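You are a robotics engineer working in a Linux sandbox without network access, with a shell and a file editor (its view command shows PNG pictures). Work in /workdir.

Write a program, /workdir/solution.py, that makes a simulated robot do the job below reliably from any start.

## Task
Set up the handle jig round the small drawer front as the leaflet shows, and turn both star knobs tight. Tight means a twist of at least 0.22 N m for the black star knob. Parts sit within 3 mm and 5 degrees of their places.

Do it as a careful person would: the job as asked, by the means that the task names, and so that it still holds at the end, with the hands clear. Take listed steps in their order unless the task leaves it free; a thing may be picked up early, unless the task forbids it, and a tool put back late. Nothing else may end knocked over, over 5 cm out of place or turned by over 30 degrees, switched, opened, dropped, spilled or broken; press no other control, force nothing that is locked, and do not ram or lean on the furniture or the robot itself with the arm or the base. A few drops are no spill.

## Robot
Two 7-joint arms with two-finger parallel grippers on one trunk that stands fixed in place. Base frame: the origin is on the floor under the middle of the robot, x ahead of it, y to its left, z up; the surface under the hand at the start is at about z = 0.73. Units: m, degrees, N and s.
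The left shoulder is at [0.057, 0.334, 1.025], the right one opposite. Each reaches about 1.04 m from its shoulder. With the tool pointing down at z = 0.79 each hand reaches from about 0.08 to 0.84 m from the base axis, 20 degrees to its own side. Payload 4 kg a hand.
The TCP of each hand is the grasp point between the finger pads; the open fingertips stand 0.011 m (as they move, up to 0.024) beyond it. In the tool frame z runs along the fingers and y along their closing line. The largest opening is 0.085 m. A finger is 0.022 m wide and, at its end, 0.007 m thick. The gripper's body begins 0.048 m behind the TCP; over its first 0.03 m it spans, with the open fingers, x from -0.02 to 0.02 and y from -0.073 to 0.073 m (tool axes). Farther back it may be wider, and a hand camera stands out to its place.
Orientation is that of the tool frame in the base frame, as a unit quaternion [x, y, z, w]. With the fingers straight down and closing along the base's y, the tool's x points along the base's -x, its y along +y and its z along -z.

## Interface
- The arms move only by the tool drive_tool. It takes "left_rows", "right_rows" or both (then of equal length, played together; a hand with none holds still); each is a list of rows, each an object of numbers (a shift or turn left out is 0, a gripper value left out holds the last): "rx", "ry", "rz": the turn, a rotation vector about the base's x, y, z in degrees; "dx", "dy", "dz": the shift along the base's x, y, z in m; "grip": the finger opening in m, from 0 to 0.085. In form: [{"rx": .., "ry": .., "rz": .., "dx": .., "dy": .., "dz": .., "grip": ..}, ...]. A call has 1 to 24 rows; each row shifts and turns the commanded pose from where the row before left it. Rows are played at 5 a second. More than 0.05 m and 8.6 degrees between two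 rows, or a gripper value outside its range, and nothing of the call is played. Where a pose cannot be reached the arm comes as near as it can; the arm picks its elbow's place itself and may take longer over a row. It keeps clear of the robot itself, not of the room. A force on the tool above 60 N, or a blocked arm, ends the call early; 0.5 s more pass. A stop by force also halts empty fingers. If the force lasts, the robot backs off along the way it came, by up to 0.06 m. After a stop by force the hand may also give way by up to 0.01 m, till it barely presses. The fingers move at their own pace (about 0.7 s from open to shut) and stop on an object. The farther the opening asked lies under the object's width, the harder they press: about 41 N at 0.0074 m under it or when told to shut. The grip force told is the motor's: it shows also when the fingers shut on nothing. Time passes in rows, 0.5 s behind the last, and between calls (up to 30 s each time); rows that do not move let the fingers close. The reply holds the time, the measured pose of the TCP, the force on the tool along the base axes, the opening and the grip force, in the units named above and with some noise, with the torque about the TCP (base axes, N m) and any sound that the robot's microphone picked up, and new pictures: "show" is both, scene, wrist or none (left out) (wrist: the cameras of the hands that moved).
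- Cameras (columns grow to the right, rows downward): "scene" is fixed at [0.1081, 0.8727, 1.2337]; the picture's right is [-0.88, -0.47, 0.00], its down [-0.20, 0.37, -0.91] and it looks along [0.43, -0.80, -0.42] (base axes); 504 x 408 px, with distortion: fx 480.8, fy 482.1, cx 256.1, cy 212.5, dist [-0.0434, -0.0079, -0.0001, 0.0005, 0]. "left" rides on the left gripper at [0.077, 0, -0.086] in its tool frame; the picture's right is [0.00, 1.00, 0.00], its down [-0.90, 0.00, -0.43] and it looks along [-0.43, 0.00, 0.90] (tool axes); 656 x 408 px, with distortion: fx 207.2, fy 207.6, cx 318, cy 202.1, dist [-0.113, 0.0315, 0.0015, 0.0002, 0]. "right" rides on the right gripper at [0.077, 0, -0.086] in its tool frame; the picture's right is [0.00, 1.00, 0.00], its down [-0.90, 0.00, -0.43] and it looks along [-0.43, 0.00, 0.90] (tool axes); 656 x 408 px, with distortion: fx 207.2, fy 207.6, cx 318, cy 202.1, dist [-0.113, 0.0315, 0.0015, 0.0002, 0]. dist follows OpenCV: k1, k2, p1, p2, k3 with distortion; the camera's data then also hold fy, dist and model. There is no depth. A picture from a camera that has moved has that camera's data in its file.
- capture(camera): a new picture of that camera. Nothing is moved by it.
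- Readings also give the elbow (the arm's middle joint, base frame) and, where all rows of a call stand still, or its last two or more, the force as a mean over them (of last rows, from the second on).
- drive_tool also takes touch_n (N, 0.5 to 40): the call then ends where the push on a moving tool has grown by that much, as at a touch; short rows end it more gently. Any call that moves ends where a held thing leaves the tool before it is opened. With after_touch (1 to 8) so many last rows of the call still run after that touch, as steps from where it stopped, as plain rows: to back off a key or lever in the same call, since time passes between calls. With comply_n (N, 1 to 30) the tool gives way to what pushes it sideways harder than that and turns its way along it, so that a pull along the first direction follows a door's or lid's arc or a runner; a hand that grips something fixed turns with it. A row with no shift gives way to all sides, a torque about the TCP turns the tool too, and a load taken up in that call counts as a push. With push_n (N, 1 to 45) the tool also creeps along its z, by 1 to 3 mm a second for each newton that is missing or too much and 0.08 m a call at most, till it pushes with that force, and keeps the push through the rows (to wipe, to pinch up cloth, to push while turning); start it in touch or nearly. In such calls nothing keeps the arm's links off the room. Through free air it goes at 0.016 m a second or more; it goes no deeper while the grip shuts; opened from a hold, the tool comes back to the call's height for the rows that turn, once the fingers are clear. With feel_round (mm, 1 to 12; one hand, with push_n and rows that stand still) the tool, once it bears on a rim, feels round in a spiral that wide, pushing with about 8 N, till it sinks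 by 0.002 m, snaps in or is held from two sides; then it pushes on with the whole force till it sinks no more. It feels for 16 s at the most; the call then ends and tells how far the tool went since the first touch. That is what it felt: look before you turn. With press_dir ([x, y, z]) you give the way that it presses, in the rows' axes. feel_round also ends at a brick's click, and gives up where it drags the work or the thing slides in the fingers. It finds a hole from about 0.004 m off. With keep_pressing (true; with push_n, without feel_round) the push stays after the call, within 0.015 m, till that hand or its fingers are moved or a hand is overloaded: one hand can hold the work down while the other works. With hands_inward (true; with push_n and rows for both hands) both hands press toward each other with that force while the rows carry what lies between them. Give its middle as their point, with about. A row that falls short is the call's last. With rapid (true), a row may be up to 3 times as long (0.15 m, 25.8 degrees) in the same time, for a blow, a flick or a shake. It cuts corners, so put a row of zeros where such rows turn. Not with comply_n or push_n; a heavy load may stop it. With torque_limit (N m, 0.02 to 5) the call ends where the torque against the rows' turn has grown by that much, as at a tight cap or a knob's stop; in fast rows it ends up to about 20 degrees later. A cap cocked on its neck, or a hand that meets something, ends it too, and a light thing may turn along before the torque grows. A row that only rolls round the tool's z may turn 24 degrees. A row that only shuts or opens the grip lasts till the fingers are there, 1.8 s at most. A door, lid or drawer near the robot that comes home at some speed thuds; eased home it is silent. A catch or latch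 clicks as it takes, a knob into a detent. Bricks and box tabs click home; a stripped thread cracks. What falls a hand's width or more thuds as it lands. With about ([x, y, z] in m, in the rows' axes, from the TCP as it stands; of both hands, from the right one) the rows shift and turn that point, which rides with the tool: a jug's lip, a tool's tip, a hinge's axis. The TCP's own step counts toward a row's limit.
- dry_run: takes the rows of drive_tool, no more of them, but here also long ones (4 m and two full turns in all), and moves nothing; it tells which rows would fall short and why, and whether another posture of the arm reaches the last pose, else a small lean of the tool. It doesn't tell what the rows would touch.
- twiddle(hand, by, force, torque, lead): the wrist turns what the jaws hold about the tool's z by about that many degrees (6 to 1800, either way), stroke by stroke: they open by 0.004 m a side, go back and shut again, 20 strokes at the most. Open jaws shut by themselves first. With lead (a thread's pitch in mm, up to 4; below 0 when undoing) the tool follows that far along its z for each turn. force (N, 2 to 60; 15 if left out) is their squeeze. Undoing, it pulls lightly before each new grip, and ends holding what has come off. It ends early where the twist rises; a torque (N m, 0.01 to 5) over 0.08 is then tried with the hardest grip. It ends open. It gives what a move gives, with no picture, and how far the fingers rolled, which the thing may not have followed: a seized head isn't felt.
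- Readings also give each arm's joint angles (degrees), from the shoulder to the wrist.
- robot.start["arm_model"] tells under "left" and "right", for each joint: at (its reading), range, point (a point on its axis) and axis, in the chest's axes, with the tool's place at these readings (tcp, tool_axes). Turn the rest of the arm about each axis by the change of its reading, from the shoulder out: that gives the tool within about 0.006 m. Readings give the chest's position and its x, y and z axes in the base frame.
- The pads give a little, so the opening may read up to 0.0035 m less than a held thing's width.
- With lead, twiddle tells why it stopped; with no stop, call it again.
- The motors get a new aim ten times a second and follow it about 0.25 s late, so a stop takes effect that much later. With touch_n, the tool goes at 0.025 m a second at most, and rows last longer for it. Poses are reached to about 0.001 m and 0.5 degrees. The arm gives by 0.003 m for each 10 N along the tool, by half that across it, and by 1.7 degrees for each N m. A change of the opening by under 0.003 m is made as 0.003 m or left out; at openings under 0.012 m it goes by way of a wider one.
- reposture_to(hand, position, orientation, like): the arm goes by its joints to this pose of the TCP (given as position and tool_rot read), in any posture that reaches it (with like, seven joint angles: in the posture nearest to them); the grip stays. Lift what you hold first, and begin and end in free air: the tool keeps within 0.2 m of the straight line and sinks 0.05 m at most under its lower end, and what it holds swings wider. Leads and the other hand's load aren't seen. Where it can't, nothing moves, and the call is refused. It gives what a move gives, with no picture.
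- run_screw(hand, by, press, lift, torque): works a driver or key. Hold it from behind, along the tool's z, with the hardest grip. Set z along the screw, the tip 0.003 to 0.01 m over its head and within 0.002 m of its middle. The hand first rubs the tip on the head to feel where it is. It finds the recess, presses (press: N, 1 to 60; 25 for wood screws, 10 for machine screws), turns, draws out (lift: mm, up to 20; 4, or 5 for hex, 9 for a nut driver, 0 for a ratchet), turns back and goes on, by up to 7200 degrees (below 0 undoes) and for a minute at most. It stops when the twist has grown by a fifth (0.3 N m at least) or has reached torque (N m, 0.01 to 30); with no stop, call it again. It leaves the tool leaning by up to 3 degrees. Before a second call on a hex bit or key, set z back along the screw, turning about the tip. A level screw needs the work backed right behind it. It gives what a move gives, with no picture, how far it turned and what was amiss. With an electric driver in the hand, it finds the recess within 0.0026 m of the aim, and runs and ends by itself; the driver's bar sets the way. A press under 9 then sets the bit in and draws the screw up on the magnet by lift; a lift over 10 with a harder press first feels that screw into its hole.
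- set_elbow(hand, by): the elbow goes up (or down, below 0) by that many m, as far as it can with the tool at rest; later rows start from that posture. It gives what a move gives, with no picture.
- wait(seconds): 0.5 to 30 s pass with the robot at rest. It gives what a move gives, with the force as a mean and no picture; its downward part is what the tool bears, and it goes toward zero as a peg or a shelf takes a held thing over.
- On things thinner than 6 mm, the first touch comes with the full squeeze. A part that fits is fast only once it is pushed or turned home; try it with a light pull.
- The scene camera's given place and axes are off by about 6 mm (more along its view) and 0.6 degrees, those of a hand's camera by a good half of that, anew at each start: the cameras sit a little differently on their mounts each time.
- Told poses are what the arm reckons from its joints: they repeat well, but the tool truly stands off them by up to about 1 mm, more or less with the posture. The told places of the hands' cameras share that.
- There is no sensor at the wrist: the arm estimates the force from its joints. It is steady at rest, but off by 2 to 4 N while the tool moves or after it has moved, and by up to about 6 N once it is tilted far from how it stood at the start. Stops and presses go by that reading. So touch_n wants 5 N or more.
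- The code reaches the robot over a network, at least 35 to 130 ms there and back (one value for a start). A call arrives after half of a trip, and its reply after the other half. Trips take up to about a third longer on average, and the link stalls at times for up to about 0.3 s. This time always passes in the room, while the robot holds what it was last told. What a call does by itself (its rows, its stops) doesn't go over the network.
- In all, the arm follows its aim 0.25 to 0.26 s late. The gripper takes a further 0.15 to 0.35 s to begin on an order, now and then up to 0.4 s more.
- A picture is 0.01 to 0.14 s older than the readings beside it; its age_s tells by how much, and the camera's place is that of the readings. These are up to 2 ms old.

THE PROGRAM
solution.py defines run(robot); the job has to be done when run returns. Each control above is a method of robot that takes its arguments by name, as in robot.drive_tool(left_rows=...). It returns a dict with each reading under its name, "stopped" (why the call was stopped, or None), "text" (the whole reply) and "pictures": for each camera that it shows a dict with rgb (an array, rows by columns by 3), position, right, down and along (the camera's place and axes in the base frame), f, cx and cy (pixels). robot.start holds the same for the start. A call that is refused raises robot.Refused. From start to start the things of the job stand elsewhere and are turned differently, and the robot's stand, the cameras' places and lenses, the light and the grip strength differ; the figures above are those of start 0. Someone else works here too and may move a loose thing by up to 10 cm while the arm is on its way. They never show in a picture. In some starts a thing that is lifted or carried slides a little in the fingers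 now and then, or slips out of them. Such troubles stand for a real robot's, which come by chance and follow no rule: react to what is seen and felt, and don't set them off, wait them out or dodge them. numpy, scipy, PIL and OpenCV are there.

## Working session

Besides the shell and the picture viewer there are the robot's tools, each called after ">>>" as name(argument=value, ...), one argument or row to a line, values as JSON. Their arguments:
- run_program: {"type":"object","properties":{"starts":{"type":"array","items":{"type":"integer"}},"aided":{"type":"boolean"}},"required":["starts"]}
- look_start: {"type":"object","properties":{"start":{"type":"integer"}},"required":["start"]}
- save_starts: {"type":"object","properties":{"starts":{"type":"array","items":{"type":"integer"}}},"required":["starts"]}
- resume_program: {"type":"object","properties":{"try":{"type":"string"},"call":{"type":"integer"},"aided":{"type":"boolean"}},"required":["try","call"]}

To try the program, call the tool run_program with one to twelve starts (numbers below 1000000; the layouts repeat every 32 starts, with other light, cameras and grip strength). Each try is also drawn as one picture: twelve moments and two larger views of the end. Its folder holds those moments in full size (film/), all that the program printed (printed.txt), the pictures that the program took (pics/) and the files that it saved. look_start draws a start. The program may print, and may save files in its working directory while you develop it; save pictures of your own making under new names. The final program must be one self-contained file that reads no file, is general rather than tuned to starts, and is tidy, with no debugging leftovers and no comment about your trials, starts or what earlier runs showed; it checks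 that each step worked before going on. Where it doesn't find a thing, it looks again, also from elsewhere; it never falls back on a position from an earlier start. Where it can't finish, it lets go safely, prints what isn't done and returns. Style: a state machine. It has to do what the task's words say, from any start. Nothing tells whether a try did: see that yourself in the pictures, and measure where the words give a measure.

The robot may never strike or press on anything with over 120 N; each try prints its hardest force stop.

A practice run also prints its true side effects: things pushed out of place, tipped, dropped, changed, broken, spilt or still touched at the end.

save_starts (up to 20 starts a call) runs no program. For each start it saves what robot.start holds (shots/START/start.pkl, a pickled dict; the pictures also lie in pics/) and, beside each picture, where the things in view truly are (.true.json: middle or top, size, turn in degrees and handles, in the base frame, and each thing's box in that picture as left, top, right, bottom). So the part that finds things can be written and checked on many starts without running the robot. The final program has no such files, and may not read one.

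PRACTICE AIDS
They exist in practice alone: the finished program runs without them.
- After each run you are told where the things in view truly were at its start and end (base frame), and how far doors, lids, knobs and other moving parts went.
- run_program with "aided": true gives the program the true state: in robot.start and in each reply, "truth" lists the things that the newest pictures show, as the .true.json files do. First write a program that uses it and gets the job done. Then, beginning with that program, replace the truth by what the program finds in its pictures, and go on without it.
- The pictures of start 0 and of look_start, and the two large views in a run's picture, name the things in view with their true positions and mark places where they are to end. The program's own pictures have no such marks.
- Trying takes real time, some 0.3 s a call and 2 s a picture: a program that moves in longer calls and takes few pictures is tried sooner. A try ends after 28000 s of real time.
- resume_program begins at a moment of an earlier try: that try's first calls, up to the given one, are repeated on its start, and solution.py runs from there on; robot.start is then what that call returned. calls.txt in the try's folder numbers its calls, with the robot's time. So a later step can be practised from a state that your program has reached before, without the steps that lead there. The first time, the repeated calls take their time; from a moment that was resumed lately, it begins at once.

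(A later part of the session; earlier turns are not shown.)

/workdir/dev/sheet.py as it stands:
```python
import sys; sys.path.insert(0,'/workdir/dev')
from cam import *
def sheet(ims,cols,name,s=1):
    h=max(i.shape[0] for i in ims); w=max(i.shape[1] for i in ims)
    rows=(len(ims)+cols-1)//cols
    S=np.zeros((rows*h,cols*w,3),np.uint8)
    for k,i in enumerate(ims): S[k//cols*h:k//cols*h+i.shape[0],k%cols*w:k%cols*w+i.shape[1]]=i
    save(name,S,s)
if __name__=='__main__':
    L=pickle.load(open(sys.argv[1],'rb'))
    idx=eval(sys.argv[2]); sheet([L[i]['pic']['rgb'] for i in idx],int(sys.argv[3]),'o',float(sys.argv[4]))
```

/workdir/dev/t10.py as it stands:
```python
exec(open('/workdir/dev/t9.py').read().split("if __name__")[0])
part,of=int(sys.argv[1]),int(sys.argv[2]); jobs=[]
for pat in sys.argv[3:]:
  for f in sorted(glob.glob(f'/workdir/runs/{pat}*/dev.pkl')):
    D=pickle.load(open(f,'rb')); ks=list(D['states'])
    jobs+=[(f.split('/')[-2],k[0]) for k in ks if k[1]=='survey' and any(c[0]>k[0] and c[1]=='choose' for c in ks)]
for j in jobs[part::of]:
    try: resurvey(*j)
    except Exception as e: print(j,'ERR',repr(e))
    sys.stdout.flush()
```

```bash
cd /workdir && cat src/60_plan.py src/50_hand.py
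```

```text
# --------------------------------------------------------------------------------------------- planning grasps and ways

LOOK_HEIGHT = 0.045
STAND_OFF = pose([0, 0, -0.07])
FIRST_TURN = [pose(rotation=euler(-angle)) for angle in range(0, 101, 20)]


@cache
def hand_points(*gaps):
    """Points over the hand's skin, in the tool frame, with the fingers at each of these openings."""
    points = []
    for gap in gaps:
        sections = finger_sections(gap)
        slices = np.vstack([np.linspace(*pair, 3, endpoint=False) for pair in zip(sections, sections[1:])])
        for half, inner, outer, z in slices:
            across = (inner, (inner + outer) / 2, outer) if z > sections[1, 3] else (outer - 0.007, outer)
            points += product(np.linspace(-half, half, 5), across + tuple(-y for y in across), [z])
    points += [(*rim, z) for z in (-0.07, -0.1, -0.14) for rim in circle(0.043, corners=20)]
    points += [(*rim, z) for z in (-0.17, -0.24, -0.32) for rim in circle(0.052, corners=16)]
    points += [(*rim, z) for z in (-0.072, -0.095, -0.12) for rim in circle(0.024, 0.085, corners=10)]
    points += product((0.05, 0.085), (-0.045, 0, 0.045), (-0.14, -0.18))
    return np.array(points)


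def distance_from_hand(poses, points, gap):
    """How near to a hand points come that ride with each of these poses in its tool frame."""
    x, y, z = np.moveaxis(carried(poses, points), -1, 0)
    sections = finger_sections(gap)
    half, inner, outer = (np.interp(-z, -sections[:, 3], sections[:, n]) for n in range(3))
    gripper = np.max([np.abs(x) - half, inner - np.abs(y), np.abs(y) - outer, z - sections[0, 3]], axis=0)
    camera = np.maximum(np.hypot(x - 0.075, y) - 0.045, z + 0.07)
    return np.minimum(gripper, camera).min(axis=1)


class Grip:
    """Two opposite sides of a thing for the fingers to close on, with the tool poses (in its frame) that do so.

    holds: for each, the way the fingers point, where the middle of their tips is, and what it costs.
    """

    def __init__(self, across, width, holds):
        self.across, self.width = across, width
        self.poses = np.array([pose(tips - tip_reach(width) * along, np.c_[np.cross(closing, along), closing, along])
                               for closing in (across, -across) for along, tips, _ in holds])
        self.costs = np.tile([cost for _, _, cost in holds], 2)


@cache
def main_grip(kind):
    """The grip on a thing's top, by which it can be put into the jig."""
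    offsets = (0, -15, 15, -30, 30) if kind.long else (0, -3.5, 3.5, -7, 7)
    holds = []
    for lean, offset, back in product(np.arange(-180, 180, 7.5), offsets, (0, 0.16, 0.32, 0.48)):
        if min(abs(lean), 180 - abs(lean)) <= (22.5 if kind is WASHER else 45 if kind.long else 90):
            along = spin(np.radians(lean) * kind.across) @ -UP
            tips = (kind.size[2] - kind.depth) / 2 * UP + (0.5 - back) * kind.depth * along
            aside = np.cross(kind.across, -UP if kind.long else along)
            shallow = 2 * back + 7 * back ** 2 + 2 * ramp((1 - back) * kind.depth, 0.0042, 0.0025)
            holds.append((along, tips + offset * MM * aside, shallow + abs(offset) / max(offsets) * 0.8))
    return Grip(kind.across, kind.width, holds)


@cache
def spare_grip(kind):
    """A grip that leaves a thing's top free for the other hand: across a long thing's thickness, or on a shank."""
    if kind.long:
        (_, _, low), (side, _, high) = kind.prisms[0].corners.min(axis=0), kind.prisms[0].corners.max(axis=0)
        return Grip(UP, high - low, [(way * np.eye(3)[0], np.array([way * (0.012 - side), y, (low + high) / 2]), 0)
                                     for way, y in product((-1, 1), (-0.025, 0.025))])
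    if len(kind.prisms) == 1:
        return main_grip(kind)
    _, radius, shoulder = kind.prisms[1].corners.max(axis=0)
    holds = []
    for way, slant in product((-1, 1), np.arange(0, 91, 15)):
        along, _, edge = (euler(90 - 90 * way) @ euler(0, -slant)).T
        corner = np.array([way * np.interp(slant, [0, 45, 90], [0.004, 0, -0.011]), 0, shoulder - 0.002])
        holds.append((along, corner - 0.011 * edge, 0))
    return Grip(kind.across, 2 * radius, holds)


def lean_of(poses):
    return angle_between(poses[..., :3, 2], -UP)


@dataclass
class Hold:
    """One way to take a part: the tool's pose in the part's frame and in the room, and the fingers' openings."""
    hand: Hand
    body: Body
    grasp: np.ndarray
    pick: np.ndarray
    width: float
    opening: float
    cost: float
    rough: bool = False


@dataclass
class Plan:
    """One carry, to a slot, to the table, or to a meeting with the other hand, which then carries on."""
    hold: Hold
    goal: np.ndarray
    cost: float
    slot: Slot = None
    drop: float = 0.0
    then: 'Plan' = None
    misses: int = 0


def backed(tool, distance):
    """A tool pose drawn back from a part: as nearly straight up as the plane of the pads allows."""
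    return shifted(tool, distance * unit(UP - tool[2, 1] * tool[:3, 1]))


def effort(ease):
    return np.where(ease > 0.05, 1.5 * ramp(ease, 0.8, 0) ** 2, np.inf)


def strain(hand, poses):
    """What it costs a hand to work at these poses and a little above them; inf where it cannot."""
    raised = poses.copy()
    raised[:, 2, 3] += 0.06
    lean = lean_of(poses)
    cost = effort(np.minimum(hand.ease(poses), hand.ease(raised))) + (lean / 30) ** 2
    for balked in hand.balked:
        cost += 2 * ((np.linalg.norm(poses[:, :3, 3] - balked[:3, 3], axis=1) < 0.03)
                     & (np.abs(poses[:, :3, 1] @ balked[:3, 1]) > 0.9))
    return np.where(lean < 66, cost, np.inf)


def crowding(intrusion):
    """What it costs to come so near to other things; inf where the hand would touch them."""
    return np.array([0, 0.25, 0.9, 3.0, np.inf])[np.sum(intrusion > -0.0008, axis=1)]


def wrist_turn(hand, poses, others):
    return 0.002 * np.abs(hand.roll(poses) - hand.roll(others))


def holds_on(hand, body, grip, relief):
    """The ways in which a hand can take a part where it lies, the cheapest first, and each grasp only once."""
    kind = body.kind
    twins = kind.twins(body.T)
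    slopes = np.abs(twins[:, 2, :3] @ grip.across)
    twins = twins[(slopes < (0.72 if kind.long else 0.45)) & ((twins[:, 2, 2] > -0.5) | (not kind.flips))]
    if kind.fold == 0 and abs(body.T[2, 2]) < 0.97:
        twins = twins[np.abs(twins[:, 2, 1]) < 0.05]
    # A long part swings into line between the pads, so the hand may roll a little to reach it.
    rolls = np.array([0, -4, 4, -8, 8] if kind.long else [0])
    tips = pose(tip_reach(grip.width) * UP)
    rolled = np.array([tips @ pose(rotation=euler(roll=roll)) @ inverse(tips) for roll in rolls])
    twin, grasp, roll = np.indices((len(twins), len(grip.poses), len(rolls))).reshape(3, -1)
    picks = twins[twin] @ grip.poses[grasp] @ rolled[roll]
    costs = grip.costs[grasp] + 0.4 * np.abs(rolls[roll]) + strain(hand, picks) + wrist_turn(hand, picks, hand.tool)
    order, holds = np.argsort(costs)[:np.isfinite(costs).sum()], {}
    openings = grip.width + np.array([0.016, 0.010, 0.006])
    for batch in np.split(order, range(500, len(order), 500)) if len(order) else ():
        extra = np.array([crowding(relief.intrusion(picks[batch], hand_points(grip.width, opening))) + penalty
                          for opening, penalty in zip(openings, (0, 0.3, 1.0))])
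        for n, opening, cost in zip(batch, openings[extra.argmin(axis=0)], costs[batch] + extra.min(axis=0)):
            if cost < (holds[grasp[n]].cost if grasp[n] in holds else np.inf):
                holds[grasp[n]] = Hold(hand, body, grip.poses[grasp[n]], picks[n], grip.width, opening, cost)
        if len(holds) > 150:
            break
    return sorted(holds.values(), key=lambda hold: hold.cost)


def rough_holds(hand, body, relief):
    """Holds across the outline that a part shows from above, however it lies: good enough to move it elsewhere."""
    holds = []
    for bearing in [np.degrees(np.arctan2(-body.T[0, 1], body.T[1, 1]))] if body.kind.long else range(0, 180, 15):
        frame = pose(rotation=euler(bearing))
        corners = apply(inverse(frame) @ body.T, body.kind.corners)
        width, length, height = np.ptp(corners, axis=0) / MM
        shape = Prism(rectangle(width, length), -height / 2, height / 2)
        box = Body(Kind('box', None, [shape], fold=1, depth=min(height - 1, 14)),
                   frame @ pose((corners.min(axis=0) + corners.max(axis=0)) / 2))
        holds += holds_on(hand, box, main_grip(box.kind), relief)[:1]
    return [replace(hold, body=body, grasp=inverse(body.T) @ hold.pick, rough=True) for hold in holds]


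def plan_carry(holds, goals, relief):
    """The cheapest carry with one of these holds of one hand to one of the goals, which are (pose, slot); or None."""
    if not holds or not goals:
        return None
    hand, kind, width, best = holds[0].hand, holds[0].body.kind, holds[0].width, None
    hold, goal = np.indices((len(holds), len(goals))).reshape(2, -1)
    picks, grasps, costs = (np.array([getattr(each, name) for each in holds])[hold]
                            for name in ('pick', 'grasp', 'cost'))
    targets = np.array([T for T, _ in goals])[goal]
    places = targets @ grasps
    distances = np.linalg.norm((places - picks)[:, :2, 3], axis=1)
    costs = costs + strain(hand, places) + wrist_turn(hand, places, picks) + 0.5 * distances
    if kind is KNOB and goals[0][1]:
        screwed = targets @ FIRST_TURN[-1] @ grasps
        costs += np.where(wrist_turn(hand, places, screwed) < 0.36, strain(hand, screwed), np.inf)
    for batch in np.split(np.argsort(costs), range(200, len(costs), 200)):
        if costs[batch[0]] >= cost_of(best):
            break
        intrusion = relief.intrusion(places[batch], hand_points(width, width + 0.007))
        drops = np.maximum(intrusion[:, 0] + 0.001, 0)
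        totals = costs[batch] + 0.3 * crowding(intrusion - drops[:, None]) + 150 * drops
        totals[drops > (kind.drop if goals[0][1] else 0.003)] = np.inf
        if totals.min() < cost_of(best):
            n = totals.argmin()
            place, slot = goals[goal[batch[n]]]
            best = Plan(holds[hold[batch[n]]], place, totals[n], slot, drops[n])
    return best


def cost_of(plan):
    return plan.cost if plan else np.inf


@cache
def meeting_poses():
    """Tool poses in the air in front of the robot, turned every way that points down or level."""
    turns = [euler(bearing, lean) @ euler(yaw) @ FINGERS_DOWN
             for bearing, lean, yaw in product(range(0, 360, 30), range(15, 106, 15), range(0, 360, 30))]
    return np.array([pose(place, turn) for place in product((0.42, 0.5), (0.0, 0.07, 0.14), (0.86,)) for turn in turns])


def plan_meeting(hold, taker, take, gap, relief):
    """Where a held part suits the other hand best, whose tool is to be at take in its frame: that pose and its cost."""
    giving = meeting_poses().copy()
    sides = [(hold.hand, np.eye(4), hold.width), (taker, inverse(hold.grasp) @ take, gap)]
    costs = sum(effort(np.minimum(hand.ease(giving @ tool), hand.ease(giving @ tool @ STAND_OFF)) - 0.3)
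                + (lean_of(giving @ tool) / 90) ** 2
                + 20 * np.maximum(0.13 - hand.elbow_room(giving @ tool @ STAND_OFF), 0)
                for hand, tool, _ in sides)
    order = np.argsort(costs)[:40]
    giving, costs = giving[order], costs[order]
    rise = np.max([relief.intrusion(giving @ tool @ back, hand_points(opening))[:, 3] + 0.02
                   for _, tool, opening in sides for back in (np.eye(4), STAND_OFF)], axis=0).clip(0)
    costs = np.where(rise < 0.1, costs + 10 * rise, np.inf)
    for n in np.argsort(costs)[:np.isfinite(costs).sum()]:
        meeting = shifted(giving[n], rise[n] * UP)
        ways = [(hand, np.array(hand.line(hand.home, meeting @ tool @ STAND_OFF, 0.03))) for hand, tool, _ in sides]
        if all(hand.ease(way).min() > 0.15 and relief.intrusion(way, hand_points(gap)).max() < -0.008
               for hand, way in ways):
            return meeting @ inverse(hold.grasp), costs[n]
    return np.eye(4), np.inf


def plan_handover(holds, taker, goals, relief):
    """The cheapest way to turn a part over by passing it to the other hand, which takes it to a goal; or None."""
    best = None
    for hold in holds[:6]:
        grip = main_grip(hold.body.kind)
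        straight, gap = np.flatnonzero(lean_of(grip.poses) < 1), grip.width + 0.014
        twins = hold.body.kind.twins(np.eye(4))[::1 if hold.body.kind.fold else 6]
        twin, grasp = (index.ravel() for index in np.meshgrid(np.arange(len(twins)), straight))
        takes = twins[twin] @ grip.poses[grasp]
        beside = inverse(hold.grasp) @ takes
        room = np.minimum(distance_from_hand(beside, hand_points(grip.width, gap), hold.width),
                          distance_from_hand(np.linalg.inv(beside), hand_points(hold.width), gap))
        costs = np.where(room > 0.004, grip.costs[grasp] + ramp(room, 0.007, 0.004), np.inf)
        for n in np.argsort(costs)[:min(np.isfinite(costs).sum(), 6)]:
            meeting, cost = plan_meeting(hold, taker, takes[n], gap, relief)
            taking = Hold(taker, hold.body, grip.poses[grasp[n]], meeting @ takes[n], grip.width, gap,
                          hold.cost + costs[n] + cost)
            then = plan_carry([taking], goals, relief)
            if cost_of(then) < cost_of(best):
                best = Plan(hold, meeting, then.cost, then=then)
    return best


def nudges_of(hand, body, relief):
    """Ways to squeeze a leaning long part upright, or to draw any part toward more room with the shut fingertips."""
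    if body.kind.long and 0.4 < abs(body.T[2, 2]) < 0.9:
        yield from (Plan(hold, body.T, hold.cost - 2) for hold in rough_holds(hand, body, relief))
    points = apply(body.T, body.kind.points)
    for bearing, yaw in product(range(0, 360, 30), (0, 180)):
        pick = tool_pose(np.r_[body.position[:2], points[:, 2].max() + tip_reach(0)], bearing + yaw)
        stroke = np.array([pose(length * euler(bearing)[:, 0]) for length in (0, 0.01, 0.02, 0.035)])
        cost = (strain(hand, stroke @ pick) + crowding(relief.intrusion(stroke @ pick, hand_points(0)))).max()
        cost += 30 * relief.intrusion(stroke, points + 0.002 * UP).clip(0).sum()
        if np.isfinite(cost):
            yield Plan(Hold(hand, body, inverse(body.T) @ pick, pick, 0, 0, cost), stroke[-1] @ body.T, cost)


def slot_goals(bench, kind):
    return [(T, slot) for slot in bench.open_slots() if slot.kind is kind
            for T in kind.twins(bench.base.T @ slot.local) if T[2, 2] > 0]


def nearest_rest(body):
    """The way of lying still that is nearest to how a part is turned now."""
    tilt = 0 if body.upright else angle_between(body.T[:3, 2], UP)
    return body.kind.attitude(min(body.kind.rests, key=lambda rest: abs(rest - tilt)))


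def table_goals(kind, attitude, relief):
    """Free places on the table for a part in that attitude, at any heading."""
    turned = [pose(rotation=euler(heading) @ attitude) for heading in range(0, 360, 20)]
    return [(shifted(T, np.r_[spot, TABLE_Z - kind.bottom(T)]), None)
            for spot in relief.free_spots(kind.radius, 5) for T in turned]


def detours(hand, first, last):
    """Stops between two poses: none, back from the table's far side, or over a place where the wrist turns freely."""
    hub = np.array([0.44, 0.2 * hand.side, max(first[2, 3], last[2, 3])])
    slants = (0, 0.5, -0.5, 1.2, -1.2) if max(first[0, 3], last[0, 3]) > 0.7 else ()
    backs = [[first, last]] + [[shifted(T, min(0.68 - T[0, 3], 0) * np.array([1, slant, 0])) for T in (first, last)]
                               for slant in slants]
    hubs = [pose(hub, first[:3, :3]), tool_pose(hub, 180), pose(hub, last[:3, :3])]
    return [[leave, *middle, enter] for middle in ([], hubs[::2], hubs) for leave, enter in backs]


def plan_route(hand, end, relief, points):
    """Tool poses that lead to a pose: up, across as low as is safe, and down. None if no way is clear."""
    start = hand.aim
    heights = np.r_[0, np.arange(0.78, 1.0, 0.01)]
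    ends = [[shifted(T, max(height - T[2, 3], 0) * UP) for T in (start, end)] for height in heights]
    ends = [pair for pair, below in zip(ends, [None] + ends) if below is None or not np.allclose(pair, below)]
    routes = [[[first, *middle, last] for middle in detours(hand, first, last)] for first, last in ends]
    for stops in chain(*zip(*routes)):
        way = np.array(stops[:1] + hand.lines(stops, 0.012))
        ease = hand.ease(way)
        if ease.min() > min(0.02, ease[0] - 0.01):
            intrusion = relief.intrusion(way, points)
            at_an_end = np.minimum(*(np.linalg.norm((way - T)[:, :2, 3], axis=1) for T in (start, end))) < 0.02
            if np.where(at_an_end & (intrusion[:, 2] > 0.1), intrusion[:, 0], intrusion[:, 2]).max() < -0.006:
                return [*stops, end]
    return None


# ----------------------------------------------------------------------------------------------------------------- arms

UPPER_ARM, FOREARM, WRIST_TO_TCP = 0.421, 0.314, 0.3095
ELBOW_REACH = {'left': 0.6, 'right': 0.46}
OPEN = 0.085
TWIST, THREAD_PITCH = 0.35, 1.25


def wrist_of(T):
    return T[..., :3, 3] - WRIST_TO_TCP * T[..., :3, 2]


class Hand:
    """One arm: its readings and the moves that it makes.

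    aim: the pose that the tool has been told to hold; balked: tool poses at which it has failed;
    mount: the correction to its camera's pose; offset: what brings its readings into line with the other arm's.
    """

    def __init__(self, robot, name):
        self.robot, self.name = robot, name
        self.side = 1 if name == 'left' else -1
        self.shoulder = np.array([0.06, 0.33 * self.side, 1.025])
        self.home = tool_pose([0.38, 0.36 * self.side, 1.02], 90 * self.side)
        self.mount, self.offset, self.calibrated, self.table_colour = np.eye(4), np.zeros(3), False, None
        self.reply, self.balked = robot.start, []
        self.aim = self.tool

    def reading(self, name):
        return np.array(self.reply[f'{self.name}_{name}'], float)

    @property
    def tool(self):
        return pose(self.reading('position') + self.offset, Rotation.from_quat(self.reading('tool_rot')).as_matrix())

    @property
    def gap(self):
        return float(self.reading('finger_gap'))

    def forearm(self, T):
        """The way that the forearm points at tool poses, with the elbow as high as it goes."""
        span = wrist_of(T) - self.shoulder
        length, line = np.linalg.norm(span, axis=-1, keepdims=True), unit(span)
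        cosine = np.clip((length ** 2 + FOREARM ** 2 - UPPER_ARM ** 2) / (2 * length * FOREARM), -1, 1)
        return line * cosine - unit(UP - line * line[..., 2:]) * np.sqrt(1 - cosine ** 2)

    def roll(self, T):
        """How far the wrist is rolled from its stop (0..360) at tool poses."""
        hinge = np.cross(self.forearm(T), T[..., :3, 2])
        x, y = (np.sum(hinge * T[..., :3, n], axis=-1) for n in (0, 1))
        return self.side * np.degrees(np.arctan2(-x, y)) % 360

    def elbow_room(self, T):
        """How much farther out to the side the raised elbow may go at tool poses."""
        return ELBOW_REACH[self.name] - self.side * (wrist_of(T) - FOREARM * self.forearm(T))[..., 1]

    def ease(self, T):
        """Above zero where the arm reaches a tool pose, clear of the other at its home; one or more if in comfort."""
        length = np.linalg.norm(wrist_of(T) - self.shoulder, axis=-1)
        bend, roll = angle_between(self.forearm(T), T[..., :3, 2]), self.roll(T)
        apart = np.minimum(*(np.linalg.norm(point[..., :2] - self.home[:2, 3] * [1, -1], axis=-1)
                             for point in (T[..., :3, 3], wrist_of(T))))
        return np.min([(0.729 - length) / 0.03, (length - 0.27) / 0.03, (bend - 16) / 15, (112 - bend) / 10,
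                       (roll - 18) / 20, (342 - roll) / 20, (apart - 0.22) / 0.05,
                       (self.elbow_room(T) - 0.04) / 0.03], axis=0)

    def line(self, start, end, step):
        """Tool poses from one pose to another, turning the way round that keeps the wrist off its stop."""
        first, last = tool_angles(start), tool_angles(end)
        short = (last[2] - first[2] + 180) % 360 - 180
        ways = []
        for turn in (short, short - 360 * np.sign(short)):
            change = np.r_[(last - first)[:2], turn]
            count = int(max(1, np.ceil(np.linalg.norm(end[:3, 3] - start[:3, 3]) / step),
                            np.ceil((np.linalg.norm(change[:2]) + abs(turn)) / 7.0)))
            share = np.arange(count + 1)[:, None] / count
            lean, yaw = (Rotation.from_rotvec((first + share * change) * part, degrees=True) for part in (1 - UP, UP))
            way = np.tile(np.eye(4), (count + 1, 1, 1))
            way[:, :3, 3] = start[:3, 3] + share * (end[:3, 3] - start[:3, 3])
            way[:, :3, :3] = (lean * yaw).as_matrix() @ FINGERS_DOWN
            if np.abs(np.diff(self.roll(way))).max() < 180:
                return list(way[1:])
            ways.append(way)
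        return list(ways[0][1:])

    def lines(self, stops, step):
        return [T for start, end in zip(stops, stops[1:]) if not np.allclose(start, end, atol=1e-5)
                for T in self.line(start, end, step)]

    def call(self, control, **arguments):
        self.reply = getattr(self.robot, control)(hand=self.name, **arguments)
        self.aim = self.tool

    def drive(self, way, grip=None, **options):
        """Plays tool poses as the rows of one call. False if it was stopped or fell short."""
        rows = []
        for last, T in zip([self.aim, *way], way):
            turn = Rotation.from_matrix(T[:3, :3] @ last[:3, :3].T).as_rotvec(degrees=True)
            row = dict(zip(('dx', 'dy', 'dz', 'rx', 'ry', 'rz'), np.r_[T[:3, 3] - last[:3, 3], turn].tolist()))
            rows.append(row if grip is None else dict(row, grip=float(grip)))
        self.reply = self.robot.drive_tool(**{f'{self.name}_rows': rows}, **options)
        tool, end = self.tool, way[-1]
        near = np.linalg.norm((tool - end)[:3, 3]) < 0.006 and turn_between(tool, end) < 3
        arrived = near and not self.reply['stopped']
        # The tool trembles round its aim, so one reading says little about where the aim truly is.
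        self.aim = between(end, tool, 0.2) if arrived and 'push_n' not in options else tool
        return arrived

    def move(self, *stops, step=0.04, **options):
        """Goes through poses along straight lines, minding the elbow on the way. False if it did not get there."""
        way, arrived = self.lines([self.aim, *stops], step) or [self.aim], True
        while way and arrived:
            leaning = np.cumsum([angle_between(a[:3, 2], b[:3, 2]) + 0.2 * turn_between(a, b)
                                 for a, b in zip([self.aim, *way], way)])
            safe = max(self.elbow_swing(), 0) + 0.005 * leaning < np.minimum(self.elbow_room(np.array(way)), 0.2)
            count = int(np.clip(np.sum(np.cumprod(safe | (leaning < 3))), 2, 24))
            stretch, way = way[:count], way[count:]
            arrived = self.drive(stretch, **options)
            swung = not -0.1 < self.elbow_swing() < np.clip(self.elbow_room(self.tool) - 0.075, 0.02, 0.08)
            if swung and leaning[len(stretch) - 1] > 3 and not self.reply['stopped']:
                self.raise_elbow()
        return arrived

    def raise_elbow(self):
        self.call('set_elbow', by=0.2)

    def elbow_swing(self):
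        """How far the elbow has swung out to the side from its highest place, toward where it could meet the room."""
        return self.side * self.reading('elbow')[1] + self.elbow_room(self.tool) - ELBOW_REACH[self.name]

    def rise(self, height, step=0.015, **options):
        return self.move(shifted(self.aim, height * UP), step=step, **options)

    def set_fingers(self, gap):
        self.drive([self.aim] * 2, grip=gap)

    def screw(self):
        """Turns a knob clockwise for a while. True once it resists with the twist that counts as tight."""
        self.call('twiddle', by=900, force=15, torque=TWIST, lead=THREAD_PITCH)
        return 'rose to the torque' in self.reply['text']

    def look(self):
        self.drive([self.aim], show='wrist')
        return View(self.reply['pictures'][self.name], self, shifted(self.tool, -self.offset), self.gap)

    def reposture(self):
        """Goes home by the joints, with the elbow up and the wrist unflipped; failing that, raises the elbow."""
        try:
            self.call('reposture_to', position=self.home[:3, 3].tolist(), like=[0, 25, 0, 95, 0, 60, 90],
                      orientation=Rotation.from_matrix(self.home[:3, :3]).as_quat().tolist())
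        except self.robot.Refused:
            self.raise_elbow()
```

```bash
cd /workdir && cat dev/hook.py | head -150; grep -n "==\|inject\|drop" runs/055_start13/log.txt | sed -n 1,60p; cat dev/ds.py | head -40; cat dev/resurvey.sh
```

```text
# ======== DEV HOOK ========
import warnings; warnings.filterwarnings('ignore', message='Gimbal')
import pickle, zlib, base64, time as _time, traceback, builtins
np.set_printoptions(precision=1, suppress=True, linewidth=200)
_KINDS = {k.name: k for k in globals().values() if isinstance(k, Kind)}
_LOG = None
def log(*a):
    builtins.print(*a, file=_LOG, flush=True)
def print(*a):
    builtins.print(f'[{_R.n}]', *a); log('!!', *a)
def fmt(T):
    e = Rotation.from_matrix(T[:3, :3]).as_euler('ZYX', degrees=True)
    return f'{T[:3, 3] * 1e3} {e}'
def rel(a, b):
    return f'{(a[:3, 3] - b[:3, 3]) * 1e3} {Rotation.from_matrix(a[:3, :3] @ b[:3, :3].T).as_rotvec(degrees=True)}'
class Wrap:
    def __init__(s, robot, n=0):
        s.r, s.n, s.start, s.Refused, s.pics, s.truth = robot, n, robot.start, robot.Refused, [], None
    def __getattr__(s, name):
        f = getattr(s.r, name)
        def call(**a):
            try: r = f(**a)
            except Exception as e:
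                log('  REFUSED', name, str(e)[:300]); raise
            s.n += 1
            h = a.get('hand') or ('left' if 'left_rows' in a else 'right')
            opts = {k: v for k, v in a.items() if not k.endswith('rows') and k not in ('hand', 'like', 'position', 'orientation')}
            n = len(a.get(h + '_rows', []))
            T = pose(r[h + '_position'], Rotation.from_quat(r[h + '_tool_rot']).as_matrix())
            extra = [l for l in r['text'].split('\n') if any(w in l for w in ('short', 'sound', 'felt', 'twist', 'rolled', 'left the', 'reach'))]
            log(f'  {s.n} t{r["t"]:.0f} {h[0]} {name if name != "drive_tool" else n} {opts or ""} {T[:3, 3] * 1e3} {tool_angles(T)} F{np.array(r[h + "_contact_force"])} g{r[h + "_finger_gap"] * 1e3:.1f} E{(np.array(r[h + "_elbow"]) * 1e3).astype(int)}', r['stopped'] or '', ' / '.join(extra)[:400])
            if r.get('truth'): s.truth = r['truth']
            for cam, p in (r.get('pictures') or {}).items():
                s.pics.append(dict(n=s.n, hand=cam, tool=pose(r[cam + '_position'], Rotation.from_quat(r[cam + '_tool_rot']).as_matrix()), gap=r[cam + '_finger_gap'], pic={k: v for k, v in p.items() if k != 'rgb'}, truth=r.get('truth')))
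            return r
        return call
def dump(J):
    b = J.bench
    d = dict(hands=[(h.mount, h.calibrated, h.table_colour) for h in J.hands], offsets=[h.offset for h in J.hands], surveys=J.surveys, setbacks=J.setbacks)
    if b: d.update(base=b.base.T, seen=[s.seen for s in b.slots], pegs=[x.T for x in b.pegs], fixtures=[(x.kind.name, x.T) for x in b.fixtures], loose=[(x.kind.name, x.T, x.score) for x in b.loose], ground=b.ground)
    return zlib.compress(pickle.dumps(d))
def undump(J, z):
    d = pickle.loads(zlib.decompress(z))
    for h, x in zip(J.hands, d['hands']): h.mount, h.calibrated, h.table_colour = x
    for h, x in zip(J.hands, d.get('offsets', [])): h.offset = x; h.aim = h.tool
    J.surveys, J.setbacks = d['surveys'], 0
    if 'base' in d:
        b = J.bench = Bench(Body(BASE, d['base'])); b.ground = d['ground']
        for s, x in zip(b.slots, d['seen']): s.seen = x
        b.pegs = [Body(PEG, T) for T in d.get('pegs', [])]
        b.fixtures = [Body(_KINDS[n], T) for n, T in d['fixtures']]; b.loose = [Body(_KINDS[n], T, sc) for n, T, sc in d['loose']]
def _spy(owner, name, show):
    f = getattr(owner, name) if owner else globals()[name]
    def g(*a, **k):
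        r = f(*a, **k)
        try: log('   >', name, show(r, *a, **k))
        except Exception as e: log('   >', name, 'spy failed', e)
        return r
    setattr(owner, name, g) if owner else globals().__setitem__(name, g)
_spy(None, 'fit_held', lambda r, kind, T, *a, **k: f'{kind.name} {r[1]:.2f} moved {rel(r[0], T)} at {fmt(r[0])}')
_spy(Bench, 'refresh', lambda r, b, view, part: f'{r} {part.score:.2f} {fmt(part.T)}')
_spy(Bench, 'locate', lambda r, b, slot, *a: f'{fmt(r)}')
_spy(Bench, 'measure', lambda r, b, kind, local, *a: f'{kind.name} {r[1]:.2f} off {rel(r[0], local)}')
_spy(None, 'plan_route', lambda r, *a: 'NONE' if r is None else f'{len(r)} z{r[1][2, 3] * 1e3:.0f}')
RESUME = None
STOP = lambda J, name: J.setbacks - _INJ['n'] > 14 or (name == 'choose' and J.bench.open_slots() and J.bench.open_slots()[0].step > _INJ.get('until', 99))
_INJ = dict(p=0.0, n=0, at=None, kinds=None, done={}, most=1)
_rng = np.random.default_rng()
_drive, _set = Hand.drive, Job.close_on
def _close_on(J, hold):
    ok = _set(J, hold); name = hold.body.kind.name; _INJ['at'] = None; _INJ['pending'] = False
    if ok and J.held is None and _rng.random() < _INJ['p'] and (not _INJ['kinds'] or name in _INJ['kinds']) and _INJ['done'].get(name, 0) < _INJ['most']:
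        _INJ['at'] = int(_rng.integers(2, 20)); _INJ['name'] = name
        if _rng.random() < _INJ.get('late', 0): _INJ['at'] = None; _INJ['pending'] = True
    return ok
def _drive2(hand, way, grip=None, **o):
    J = _INJ['J']
    if _INJ['at'] is not None and J.held is not None and hand is J.hand and grip is None and 'show' not in o and _INJ['state'] in ('grasp', 'carry'):
        if _INJ['at'] < len(way) or (_INJ['state'] == 'carry' and len(way) < 24 and _rng.random() < 0.7):
            k = _INJ['at'] if _INJ['at'] < len(way) else int(_rng.integers(0, len(way))); _INJ['at'] = None; _INJ['n'] += 1
            _INJ['done'][_INJ['name']] = _INJ['done'].get(_INJ['name'], 0) + 1
            k = max(k - 2, 0)
            if k: _drive(hand, way[:k], **o)
            _drive(hand, way[k:k + 4], grip=min(hand.gap + 0.012, 0.085)); log('!! INJECTED', _INJ['name'], hand.tool[:3, 3] * 1e3)
            _drive(hand, [shifted(hand.aim, 0.03 * UP)] * 2); _drive(hand, [hand.aim] * 2, grip=0.0)
            return False
        _INJ['at'] -= len(way)
    return _drive(hand, way, grip, **o)
Hand.drive, Job.close_on = _drive2, _close_on
_align = Job.align
def align(J):
    if _INJ.get('pending'):
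        _INJ['pending'] = False; _INJ['n'] += 1; hand = J.hand; _INJ['done'][_INJ['name']] = _INJ['done'].get(_INJ['name'], 0) + 1
        hand.move(shifted(hand.aim, np.r_[_rng.normal(0, 0.004, 2), _rng.uniform(0, 0.012)]))
        _drive(hand, [hand.aim] * 4, grip=min(hand.gap + 0.012, 0.085)); log('!! INJECTED late', _INJ['name'], hand.tool[:3, 3] * 1e3)
        _drive(hand, [shifted(hand.aim, 0.03 * UP)] * 2); _drive(hand, [hand.aim] * 2, grip=0.0)
        return J.recover
    return _align(J)
Job.align = align
def run(robot):
    global _LOG, _R
    _LOG = open('log.txt', 'w'); _R = Wrap(robot, RESUME[0] if RESUME else 0)
    J = Job(_R); _INJ['J'] = J; state = J.wake; states = {}; t0 = _time.time()
    if RESUME:
        undump(J, base64.b85decode(RESUME[2])); state = getattr(J, RESUME[1])
    try:
        while state:
            name = _INJ['state'] = state.__name__
            if name in ('choose', 'tighten', 'survey', 'inspect'): states[_R.n, name] = dump(J)
            log(f'== {name} @{_R.n} {_time.time() - t0:.0f}s')
            if STOP and STOP(J, name): break
            state = J.step(state)
            if name == 'survey' and J.bench:
                for x in [J.bench.base] + J.bench.fixtures + J.bench.loose: log('    ', x.kind.name, f'{x.score:.2f}', fmt(x.T))
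            if name in ('choose', 'approach') and J.plan:
                p = J.plan
                while p:
                    h = p.hold; log(f'   plan {h.hand.name} {h.body.kind.name} cost {p.cost:.2f} pick {h.pick[:3, 3] * 1e3} {tool_angles(h.pick)} open {h.width * 1e3:.0f}/{h.opening * 1e3:.0f} goal {fmt(p.goal)} slot {p.slot is not None} drop {p.drop * 1e3:.1f}'); p = p.then
    except Exception:
        builtins.print(traceback.format_exc()[-1500:]); log(traceback.format_exc())
    builtins.print(f'{_R.n} calls, {len(_R.pics)} pics, {_time.time() - t0:.0f}s')
    pickle.dump(dict(states=states, pics=_R.pics), open('dev.pkl', 'wb'))
1:== wake @0 0s
4:== survey @2 2s
127:== choose @101 268s
128:   plan left brass dog cost 0.10 pick [460.    5.8 775.2] [-0.   0.  41.4] open 20/36 goal [629.1   6.6 753.5] [49.1 -0.1 -0.1] slot True drop 0.0
129:== approach @101 284s
135:   plan left brass dog cost 0.09 pick [460.9   6.3 775.2] [ 0. -0. 42.] open 20/36 goal [629.6   6.8 753.6] [-131.7    0.1    0.1] slot True drop 0.0
136:== grasp @104 292s
144:== carry @109 297s
147:== align @110 298s
151:== insert @111 299s
154:== release @113 300s
162:== choose @118 303s
163:   plan left brass dog cost 0.11 pick [475.4 252.8 775.2] [ 0.  -0.  63.4] open 20/36 goal [629.  116.2 753.7] [52.5 -0.1 -0. ] slot True drop 0.0
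164:== approach @118 308s
170:   plan left brass dog cost 0.13 pick [475.2 253.  775.2] [ 0.  -0.  69.9] open 20/36 goal [590.5 157.2 753.7] [-97.5   0.1   0.1] slot True drop 0.0
171:== grasp @121 311s
179:== carry @126 315s
182:== align @127 316s
186:== insert @128 317s
189:== release @130 319s
197:== choose @135 322s
198:   plan left brass dog cost 0.41 pick [377.7 327.4 775. ] [  4.7   5.8 141.1] open 20/36 goal [628.9 115.9 753.2] [-55.1  -0.    0.1] slot True drop 0.0
199:== approach @135 325s
205:   plan left brass dog cost 0.31 pick [377.7 326.6 775. ] [  4.3   6.1 144.7] open 20/36 goal [628.9 115.9 753.2] [-40.1  -0.1   0.1] slot True drop 0.0
206:== grasp @138 327s
214:== carry @143 330s
217:== align @144 332s
223:== recover @148 333s
228:== survey @151 334s
349:== choose @252 506s
350:   plan left brass dog cost 1.62 pick [609.6 393.9 779.2] [-0. -0. 98.] open 20/36 goal [590.6 -34.5 753.3] [76.2 -0.1 -0.1] slot True drop 0.0
351:== approach @252 509s
357:   plan left brass dog cost 1.61 pick [609.2 394.3 779.2] [ 0.  -0.  97.6] open 20/36 goal [590.6 -34.5 753.3] [-103.8    0.1    0.1] slot True drop 0.0
358:== grasp @255 517s
366:== carry @260 521s
369:== align @261 523s
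373:== insert @262 524s
376:== release @264 525s
384:== choose @269 529s
385:   plan right fence cost 0.23 pick [ 603.7 -209.   776.1] [  0.   0. -90.] open 20/36 goal [552.2  61.4 757.1] [-0.  -0.1  0. ] slot True drop 0.0
386:== approach @269 530s
395:   plan right fence cost 0.19 pick [ 603.9 -209.6  776.2] [ -0.    0.  -89.9] open 20/36 goal [552.2  61.4 757.1] [180.    0.1  -0. ] slot True drop 0.0
396:== grasp @274 535s
404:== carry @279 538s
411:== recover @283 540s
416:== survey @286 541s
532:== choose @384 884s
533:   plan right fence cost 2.46 pick [ 533.  -175.6  762.8] [ -13.9  -23.1 -121.4] open 18/34 goal [445.   11.  839.8] [-90. -45.   0.] slot False drop 0.0
534:   plan left fence cost 2.46 pick [475.   29.8 858.6] [-45.   0.  -0.] open 20/34 goal [552.   61.1 757. ] [ 0.  -0.1  0. ] slot True drop 0.0
535:== approach @384 887s
541:   plan right fence cost 2.21 pick [ 532.8 -175.1  762.7] [ -14.   -23.1 -121.5] open 18/34 goal [445.   11.  839.8] [90. 45.  0.] slot False drop 0.0
542:   plan left fence cost 2.21 pick [475.   29.8 858.6] [-45.   0.  -0.] open 20/34 goal [552.   61.1 757. ] [ 0.  -0.1  0. ] slot True drop 0.0
543:== grasp @387 897s
551:== carry @392 901s
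557:== hand_over @396 904s
573:== carry @409 916s
577:== align @411 918s
581:== insert @412 919s
584:== release @414 921s
592:== choose @419 924s
import sys,glob,pickle,os,time
sys.path.insert(0,'/workdir/dev')
for f in sorted(glob.glob('/workdir/src/[0-9]*.py')): exec(compile(open(f).read(),f,'exec'))
from cam import save
from sheet import sheet
np.set_printoptions(precision=4,suppress=True,linewidth=200)
class Stub:
    start={'left_position':[0,0,0],'left_tool_rot':[0,1,0,0],'right_position':[0,0,0],'right_tool_rot':[0,1,0,0],'left_finger_gap':.085,'right_finger_gap':.085}
def mkview(l,H):
    p=dict(l['pic']); p['rgb']=cv2.imdecode(p['rgb'],1)
    v=View(p,H[l['hand']],l['tool'],l['gap']); v.tag=l['tag']; v.truth=l['truth']; return v
def load(s):
    f=sorted(glob.glob(f'/workdir/runs/*_start{s}/data.pkl'))[-1]
    D=pickle.load(open(f,'rb')); H={n:Hand(Stub,n) for n in ('left','right')}
    V=[mkview(l,H) for l in D['log']]
    for h in H.values(): h.table_colour=np.nanmedian([table_colour(v.rgb) for v in V if v.hand is h and v.tag in('high','low')],0)
    return V,H,D['truth'],D['base']
STARTS=sorted({int(f.split('start')[1].split('/')[0]) for f in glob.glob('/workdir/runs/*/data.pkl')})
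def crop(v,P,r=40,s=4):
    u=v.project(np.array(P,float)); M=np.array([[s,0,-s*(u[0]-r)],[0,s,-s*(u[1]-r)]],float)
    return cv2.warpAffine(v.rgb,M,(2*r*s,2*r*s),flags=cv2.INTER_CUBIC)

def overlay(v,bodies,s=1,others=(),found=True):
    im=cv2.resize(v.rgb,None,fx=s,fy=s,interpolation=cv2.INTER_CUBIC)
    for k,T in bodies:
        t=Trace(k,T,v,2,others)
        for u,o,w,m in zip(v.project(t.points),t.outline,t.weight,t.miss):
            cv2.circle(im,tuple(np.round((u+.5)*s-.5).astype(int)),1,((0,255,0) if o else (0,255,255)) if w>.25 and abs(m)<1 else (255,0,255),-1)
    return im
def ocrop(v,bodies,r=40,s=4,others=()):
    im=overlay(v,bodies,s,others); u=v.project(bodies[0][1][:3,3]); M=np.array([[1,0,-s*(u[0]-r)],[0,1,-s*(u[1]-r)]],float).round()
    return cv2.warpAffine(im,M,(int(2*r*s),int(2*r*s)))
PAL=dict(table=(0,90,0),brass=(255,255,0),silver=(255,255,255),black=(0,0,255),brown=(140,60,0),wood=(0,200,200),red=(255,0,0))
def matim(v):
    S=np.stack([v.material[k] for k in PAL],-1); return (np.array(list(PAL.values()))[S.argmax(-1)]*(S.max(-1)/255.*(.3+.7*(v.clear>0)))[...,None]).astype(np.uint8)
KINDS={'brass dog':DOG,'silver drill bush':SILVER_BUSH,'black drill bush':BLACK_BUSH,'small drawer front':FRONT,'dowelled fence':FENCE,'red guide bar':BAR,'spacer block':SPACER,'thick washer':WASHER,'black star knob':KNOB}
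def loadc(s):
    V,H,T,B=load(s); M=pickle.load(open('/workdir/dev/mounts.pkl','rb'))
    for h in H.values(): h.mount,h.base=M[s,h.name]; h.calibrated=True
    return V,H,T,B
#!/bin/bash
cd /workdir
(OMP_NUM_THREADS=1 python dev/t10.py 0 2 "$@" > /tmp/s0.txt 2>&1 &) ; OMP_NUM_THREADS=1 python dev/t10.py 1 2 "$@" > /tmp/s1.txt 2>&1; while pgrep -f t10.py >/dev/null; do sleep 2; done; cat /tmp/s0.txt /tmp/s1.txt | sed "s/missing \[\] \['rack', 'stand'\]/ok/" | grep -v "ok \[\]$" | cut -c1-230
```

```bash
cd /workdir && sed -n 330,350p runs/055_start13/log.txt | cut -c1-200; cat dev/t35.py; python dev/t35.py 055_start13 152 252 "brass dog" "[0.633,0.123,0.763]" d13; grep -h "> measure" runs/05*/log.txt runs/04*/log.txt | awk '{k=$3; s=0; for(i=3;i<=6;i++) if ($i ~ /^-?0\.[0-9][0-9]$/) {print k, $(i-1), $i; break}}' | sort | uniq -c | awk '{print $2,$3,$4,$1}' | awk '{key=$1" "$2; a[key]=a[key]" "$3"x"$4} END{for(k in a) print k":"a[k]}'
```

```text
  252 t433 r 11  [ 379.8 -360.  1020.3] [  0.1   0.2 -90.2] F[0.6 1.3 1.3] g85.2 E[  88 -340 1443]  
   > measure brass dog 0.40 off [0.3 1.1 0.2] [-2.1 -0.2 -0. ]
   > measure brass dog 0.11 off [ 1.6 -1.  -0.5] [ 0.1  0.3 -0.4]
     base 0.82 [590.6  61.  742.6] [-0.  -0.1  0. ]
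     rack 0.81 [630.8 326.8 742. ] [89.9 -0.  -0. ]
     fence stand 1.00 [ 603.5 -208.8  738.5] [0. 0. 0.]
     guide bar 0.61 [725.6  61.5 746.6] [-0.1 -0.  -0. ]
     drawer front 0.72 [ 425.3 -214.   739. ] [67.7  0.  -0. ]
     fence 0.67 [ 603.7 -209.   749.5] [0. 0. 0.]
     star knob 0.79 [ 724.4 -175.1  740.5] [48.2 -0.   0. ]
     star knob 0.74 [ 787.2 -228.7  740.5] [15.3  0.  -0. ]
     spacer block 0.78 [448.8  90.4 739.5] [15.2  0.   0. ]
     spacer block 0.75 [ 660.5 -166.7  739.5] [73.1  0.  -0. ]
     brass dog 0.67 [609.6 393.9 746.8] [-13.4  -0.   -0. ]
     washer 0.82 [735.3 356.3 766. ] [ 0. -0.  0.]
     washer 0.80 [735.4 296.3 766. ] [-0. -0.  0.]
     silver bush 0.88 [556.3 445.3 741.5] [0. 0. 0.]
     silver bush 0.87 [748.5 448.5 741.5] [ 0.1 -0.   0. ]
     black bush 0.73 [464.1 147.  741.5] [-0.7 -0.   0. ]
== choose @252 506s
   plan left brass dog cost 1.62 pick [609.6 393.9 779.2] [-0. -0. 98.] open 20/36 goal [590.6 -34.5 753.3] [76.2 -0.1 -0.1] slot True drop 0.0
exec(open('/workdir/dev/rr.py').read())
run,a,z,name=sys.argv[1],int(sys.argv[2]),int(sys.argv[3]),sys.argv[4]; P=np.array(eval(sys.argv[5]))
J=loadrun(run,z); V=views(J,a,z); vs=best_views(V,P,6)
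print([t for v in V[::-1] for t in (v.truth or []) if name in t['name']][0])
print(sheet if 0 else '',[v.n for v in vs])
ims=[crop(v,P,130,2) for v in vs]
save('v/x.png',np.vstack([np.hstack(ims[:3]),np.hstack(ims[3:])])) if 0 else cv2.imwrite('v/'+sys.argv[6]+'.png',np.vstack([np.hstack(ims[:3]),np.hstack(ims[3:])])[...,::-1])
{'name': 'brass dog', 'centre': [0.633, 0.123, 0.763], 'size': [0.02, 0.02, 0.034], 'yaw': 109.0, 'tilt': 66, 'foot_top_z': [0.743, 0.782]}
 [249, 222, 226, 224, 218, 234]
brass dog: 0.08x2 0.09x30 0.10x79 0.11x128 0.12x79 0.13x32 0.14x2 0.19x1 0.20x1 0.21x1 0.22x1 0.23x1 0.26x2 0.31x1 0.32x1 0.36x1 0.38x1 0.40x1 0.43x1 0.58x1 0.59x1 0.62x1 0.63x1 0.65x1 0.66x2 0.67x3 0.68x6 0.69x12 0.70x16 0.71x33 0.72x46 0.73x37 0.74x38 0.75x22 0.76x12 0.77x3 0.78x3 0.80x1
washer washer: 0.10x9 0.11x9 0.12x5 0.13x4 0.14x2 0.17x2 0.47x1 0.57x1 0.66x2 0.68x1 0.69x1 0.70x2 0.71x3 0.72x5 0.73x2 0.74x6 0.75x6 0.76x5 0.77x6 0.78x10 0.79x13 0.80x10 0.81x14 0.82x8 0.83x5 0.84x8 0.85x2 0.86x8 0.87x2
star knob: 0.08x4 0.09x16 0.10x12 0.11x3 0.12x4 0.13x1 0.56x1 0.61x1 0.62x1 0.63x1 0.64x2 0.65x2 0.66x4 0.67x1 0.68x3 0.69x3 0.70x3 0.71x5 0.72x3 0.73x7 0.74x12 0.75x10 0.76x12 0.77x11 0.78x17 0.79x8 0.80x8 0.81x5
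black bush: 0.06x2 0.07x4 0.08x7 0.09x8 0.10x8 0.11x1 0.13x1 0.18x1 0.25x1 0.26x1 0.36x1 0.37x1 0.62x3 0.63x1 0.64x6 0.65x6 0.66x14 0.67x11 0.68x9 0.69x8 0.70x1
spacer block: 0.06x2 0.07x4 0.08x5 0.09x9 0.10x8 0.11x9 0.12x6 0.50x1 0.55x2 0.56x2 0.57x3 0.58x4 0.59x3 0.60x7 0.61x9 0.62x17 0.63x16 0.64x12 0.65x13 0.66x12 0.67x5 0.69x5 0.70x1 0.71x2 0.72x1 0.73x1 0.74x1 0.75x2 0.76x1
silver bush: 0.06x5 0.07x23 0.08x15 0.09x11 0.10x2 0.11x1 0.15x3 0.16x2 0.17x1 0.26x1 0.70x1 0.71x1 0.74x1 0.75x1 0.77x11 0.78x10 0.79x13 0.80x21 0.81x30 0.82x12 0.83x13 0.84x5 0.85x1
fence fence: 0.07x2 0.10x2 0.12x2 0.13x1 0.44x1 0.47x1 0.48x1 0.50x1 0.51x2 0.52x1 0.53x1 0.54x2 0.55x3 0.58x2 0.59x1 0.60x2 0.62x3 0.63x5 0.64x2 0.65x1 0.66x10 0.67x2 0.68x6 0.69x5 0.70x2 0.71x3 0.72x3 0.73x1 0.74x3
drawer front: 0.07x2 0.08x1 0.09x1 0.13x2 0.26x1 0.30x1 0.31x1 0.40x1 0.49x1 0.50x1 0.53x2 0.55x1 0.56x3 0.57x2 0.58x2 0.59x6 0.60x5 0.61x9 0.63x7 0.64x5 0.65x3 0.66x3 0.67x4 0.68x5 0.69x1 0.72x1
guide bar: 0.04x8 0.05x12 0.06x6 0.07x10 0.27x1 0.67x1 0.68x2 0.69x6 0.70x5 0.71x6 0.72x2 0.74x3 0.75x2 0.76x3 0.77x6 0.78x5 0.79x11 0.80x4 0.81x2 0.82x1
```

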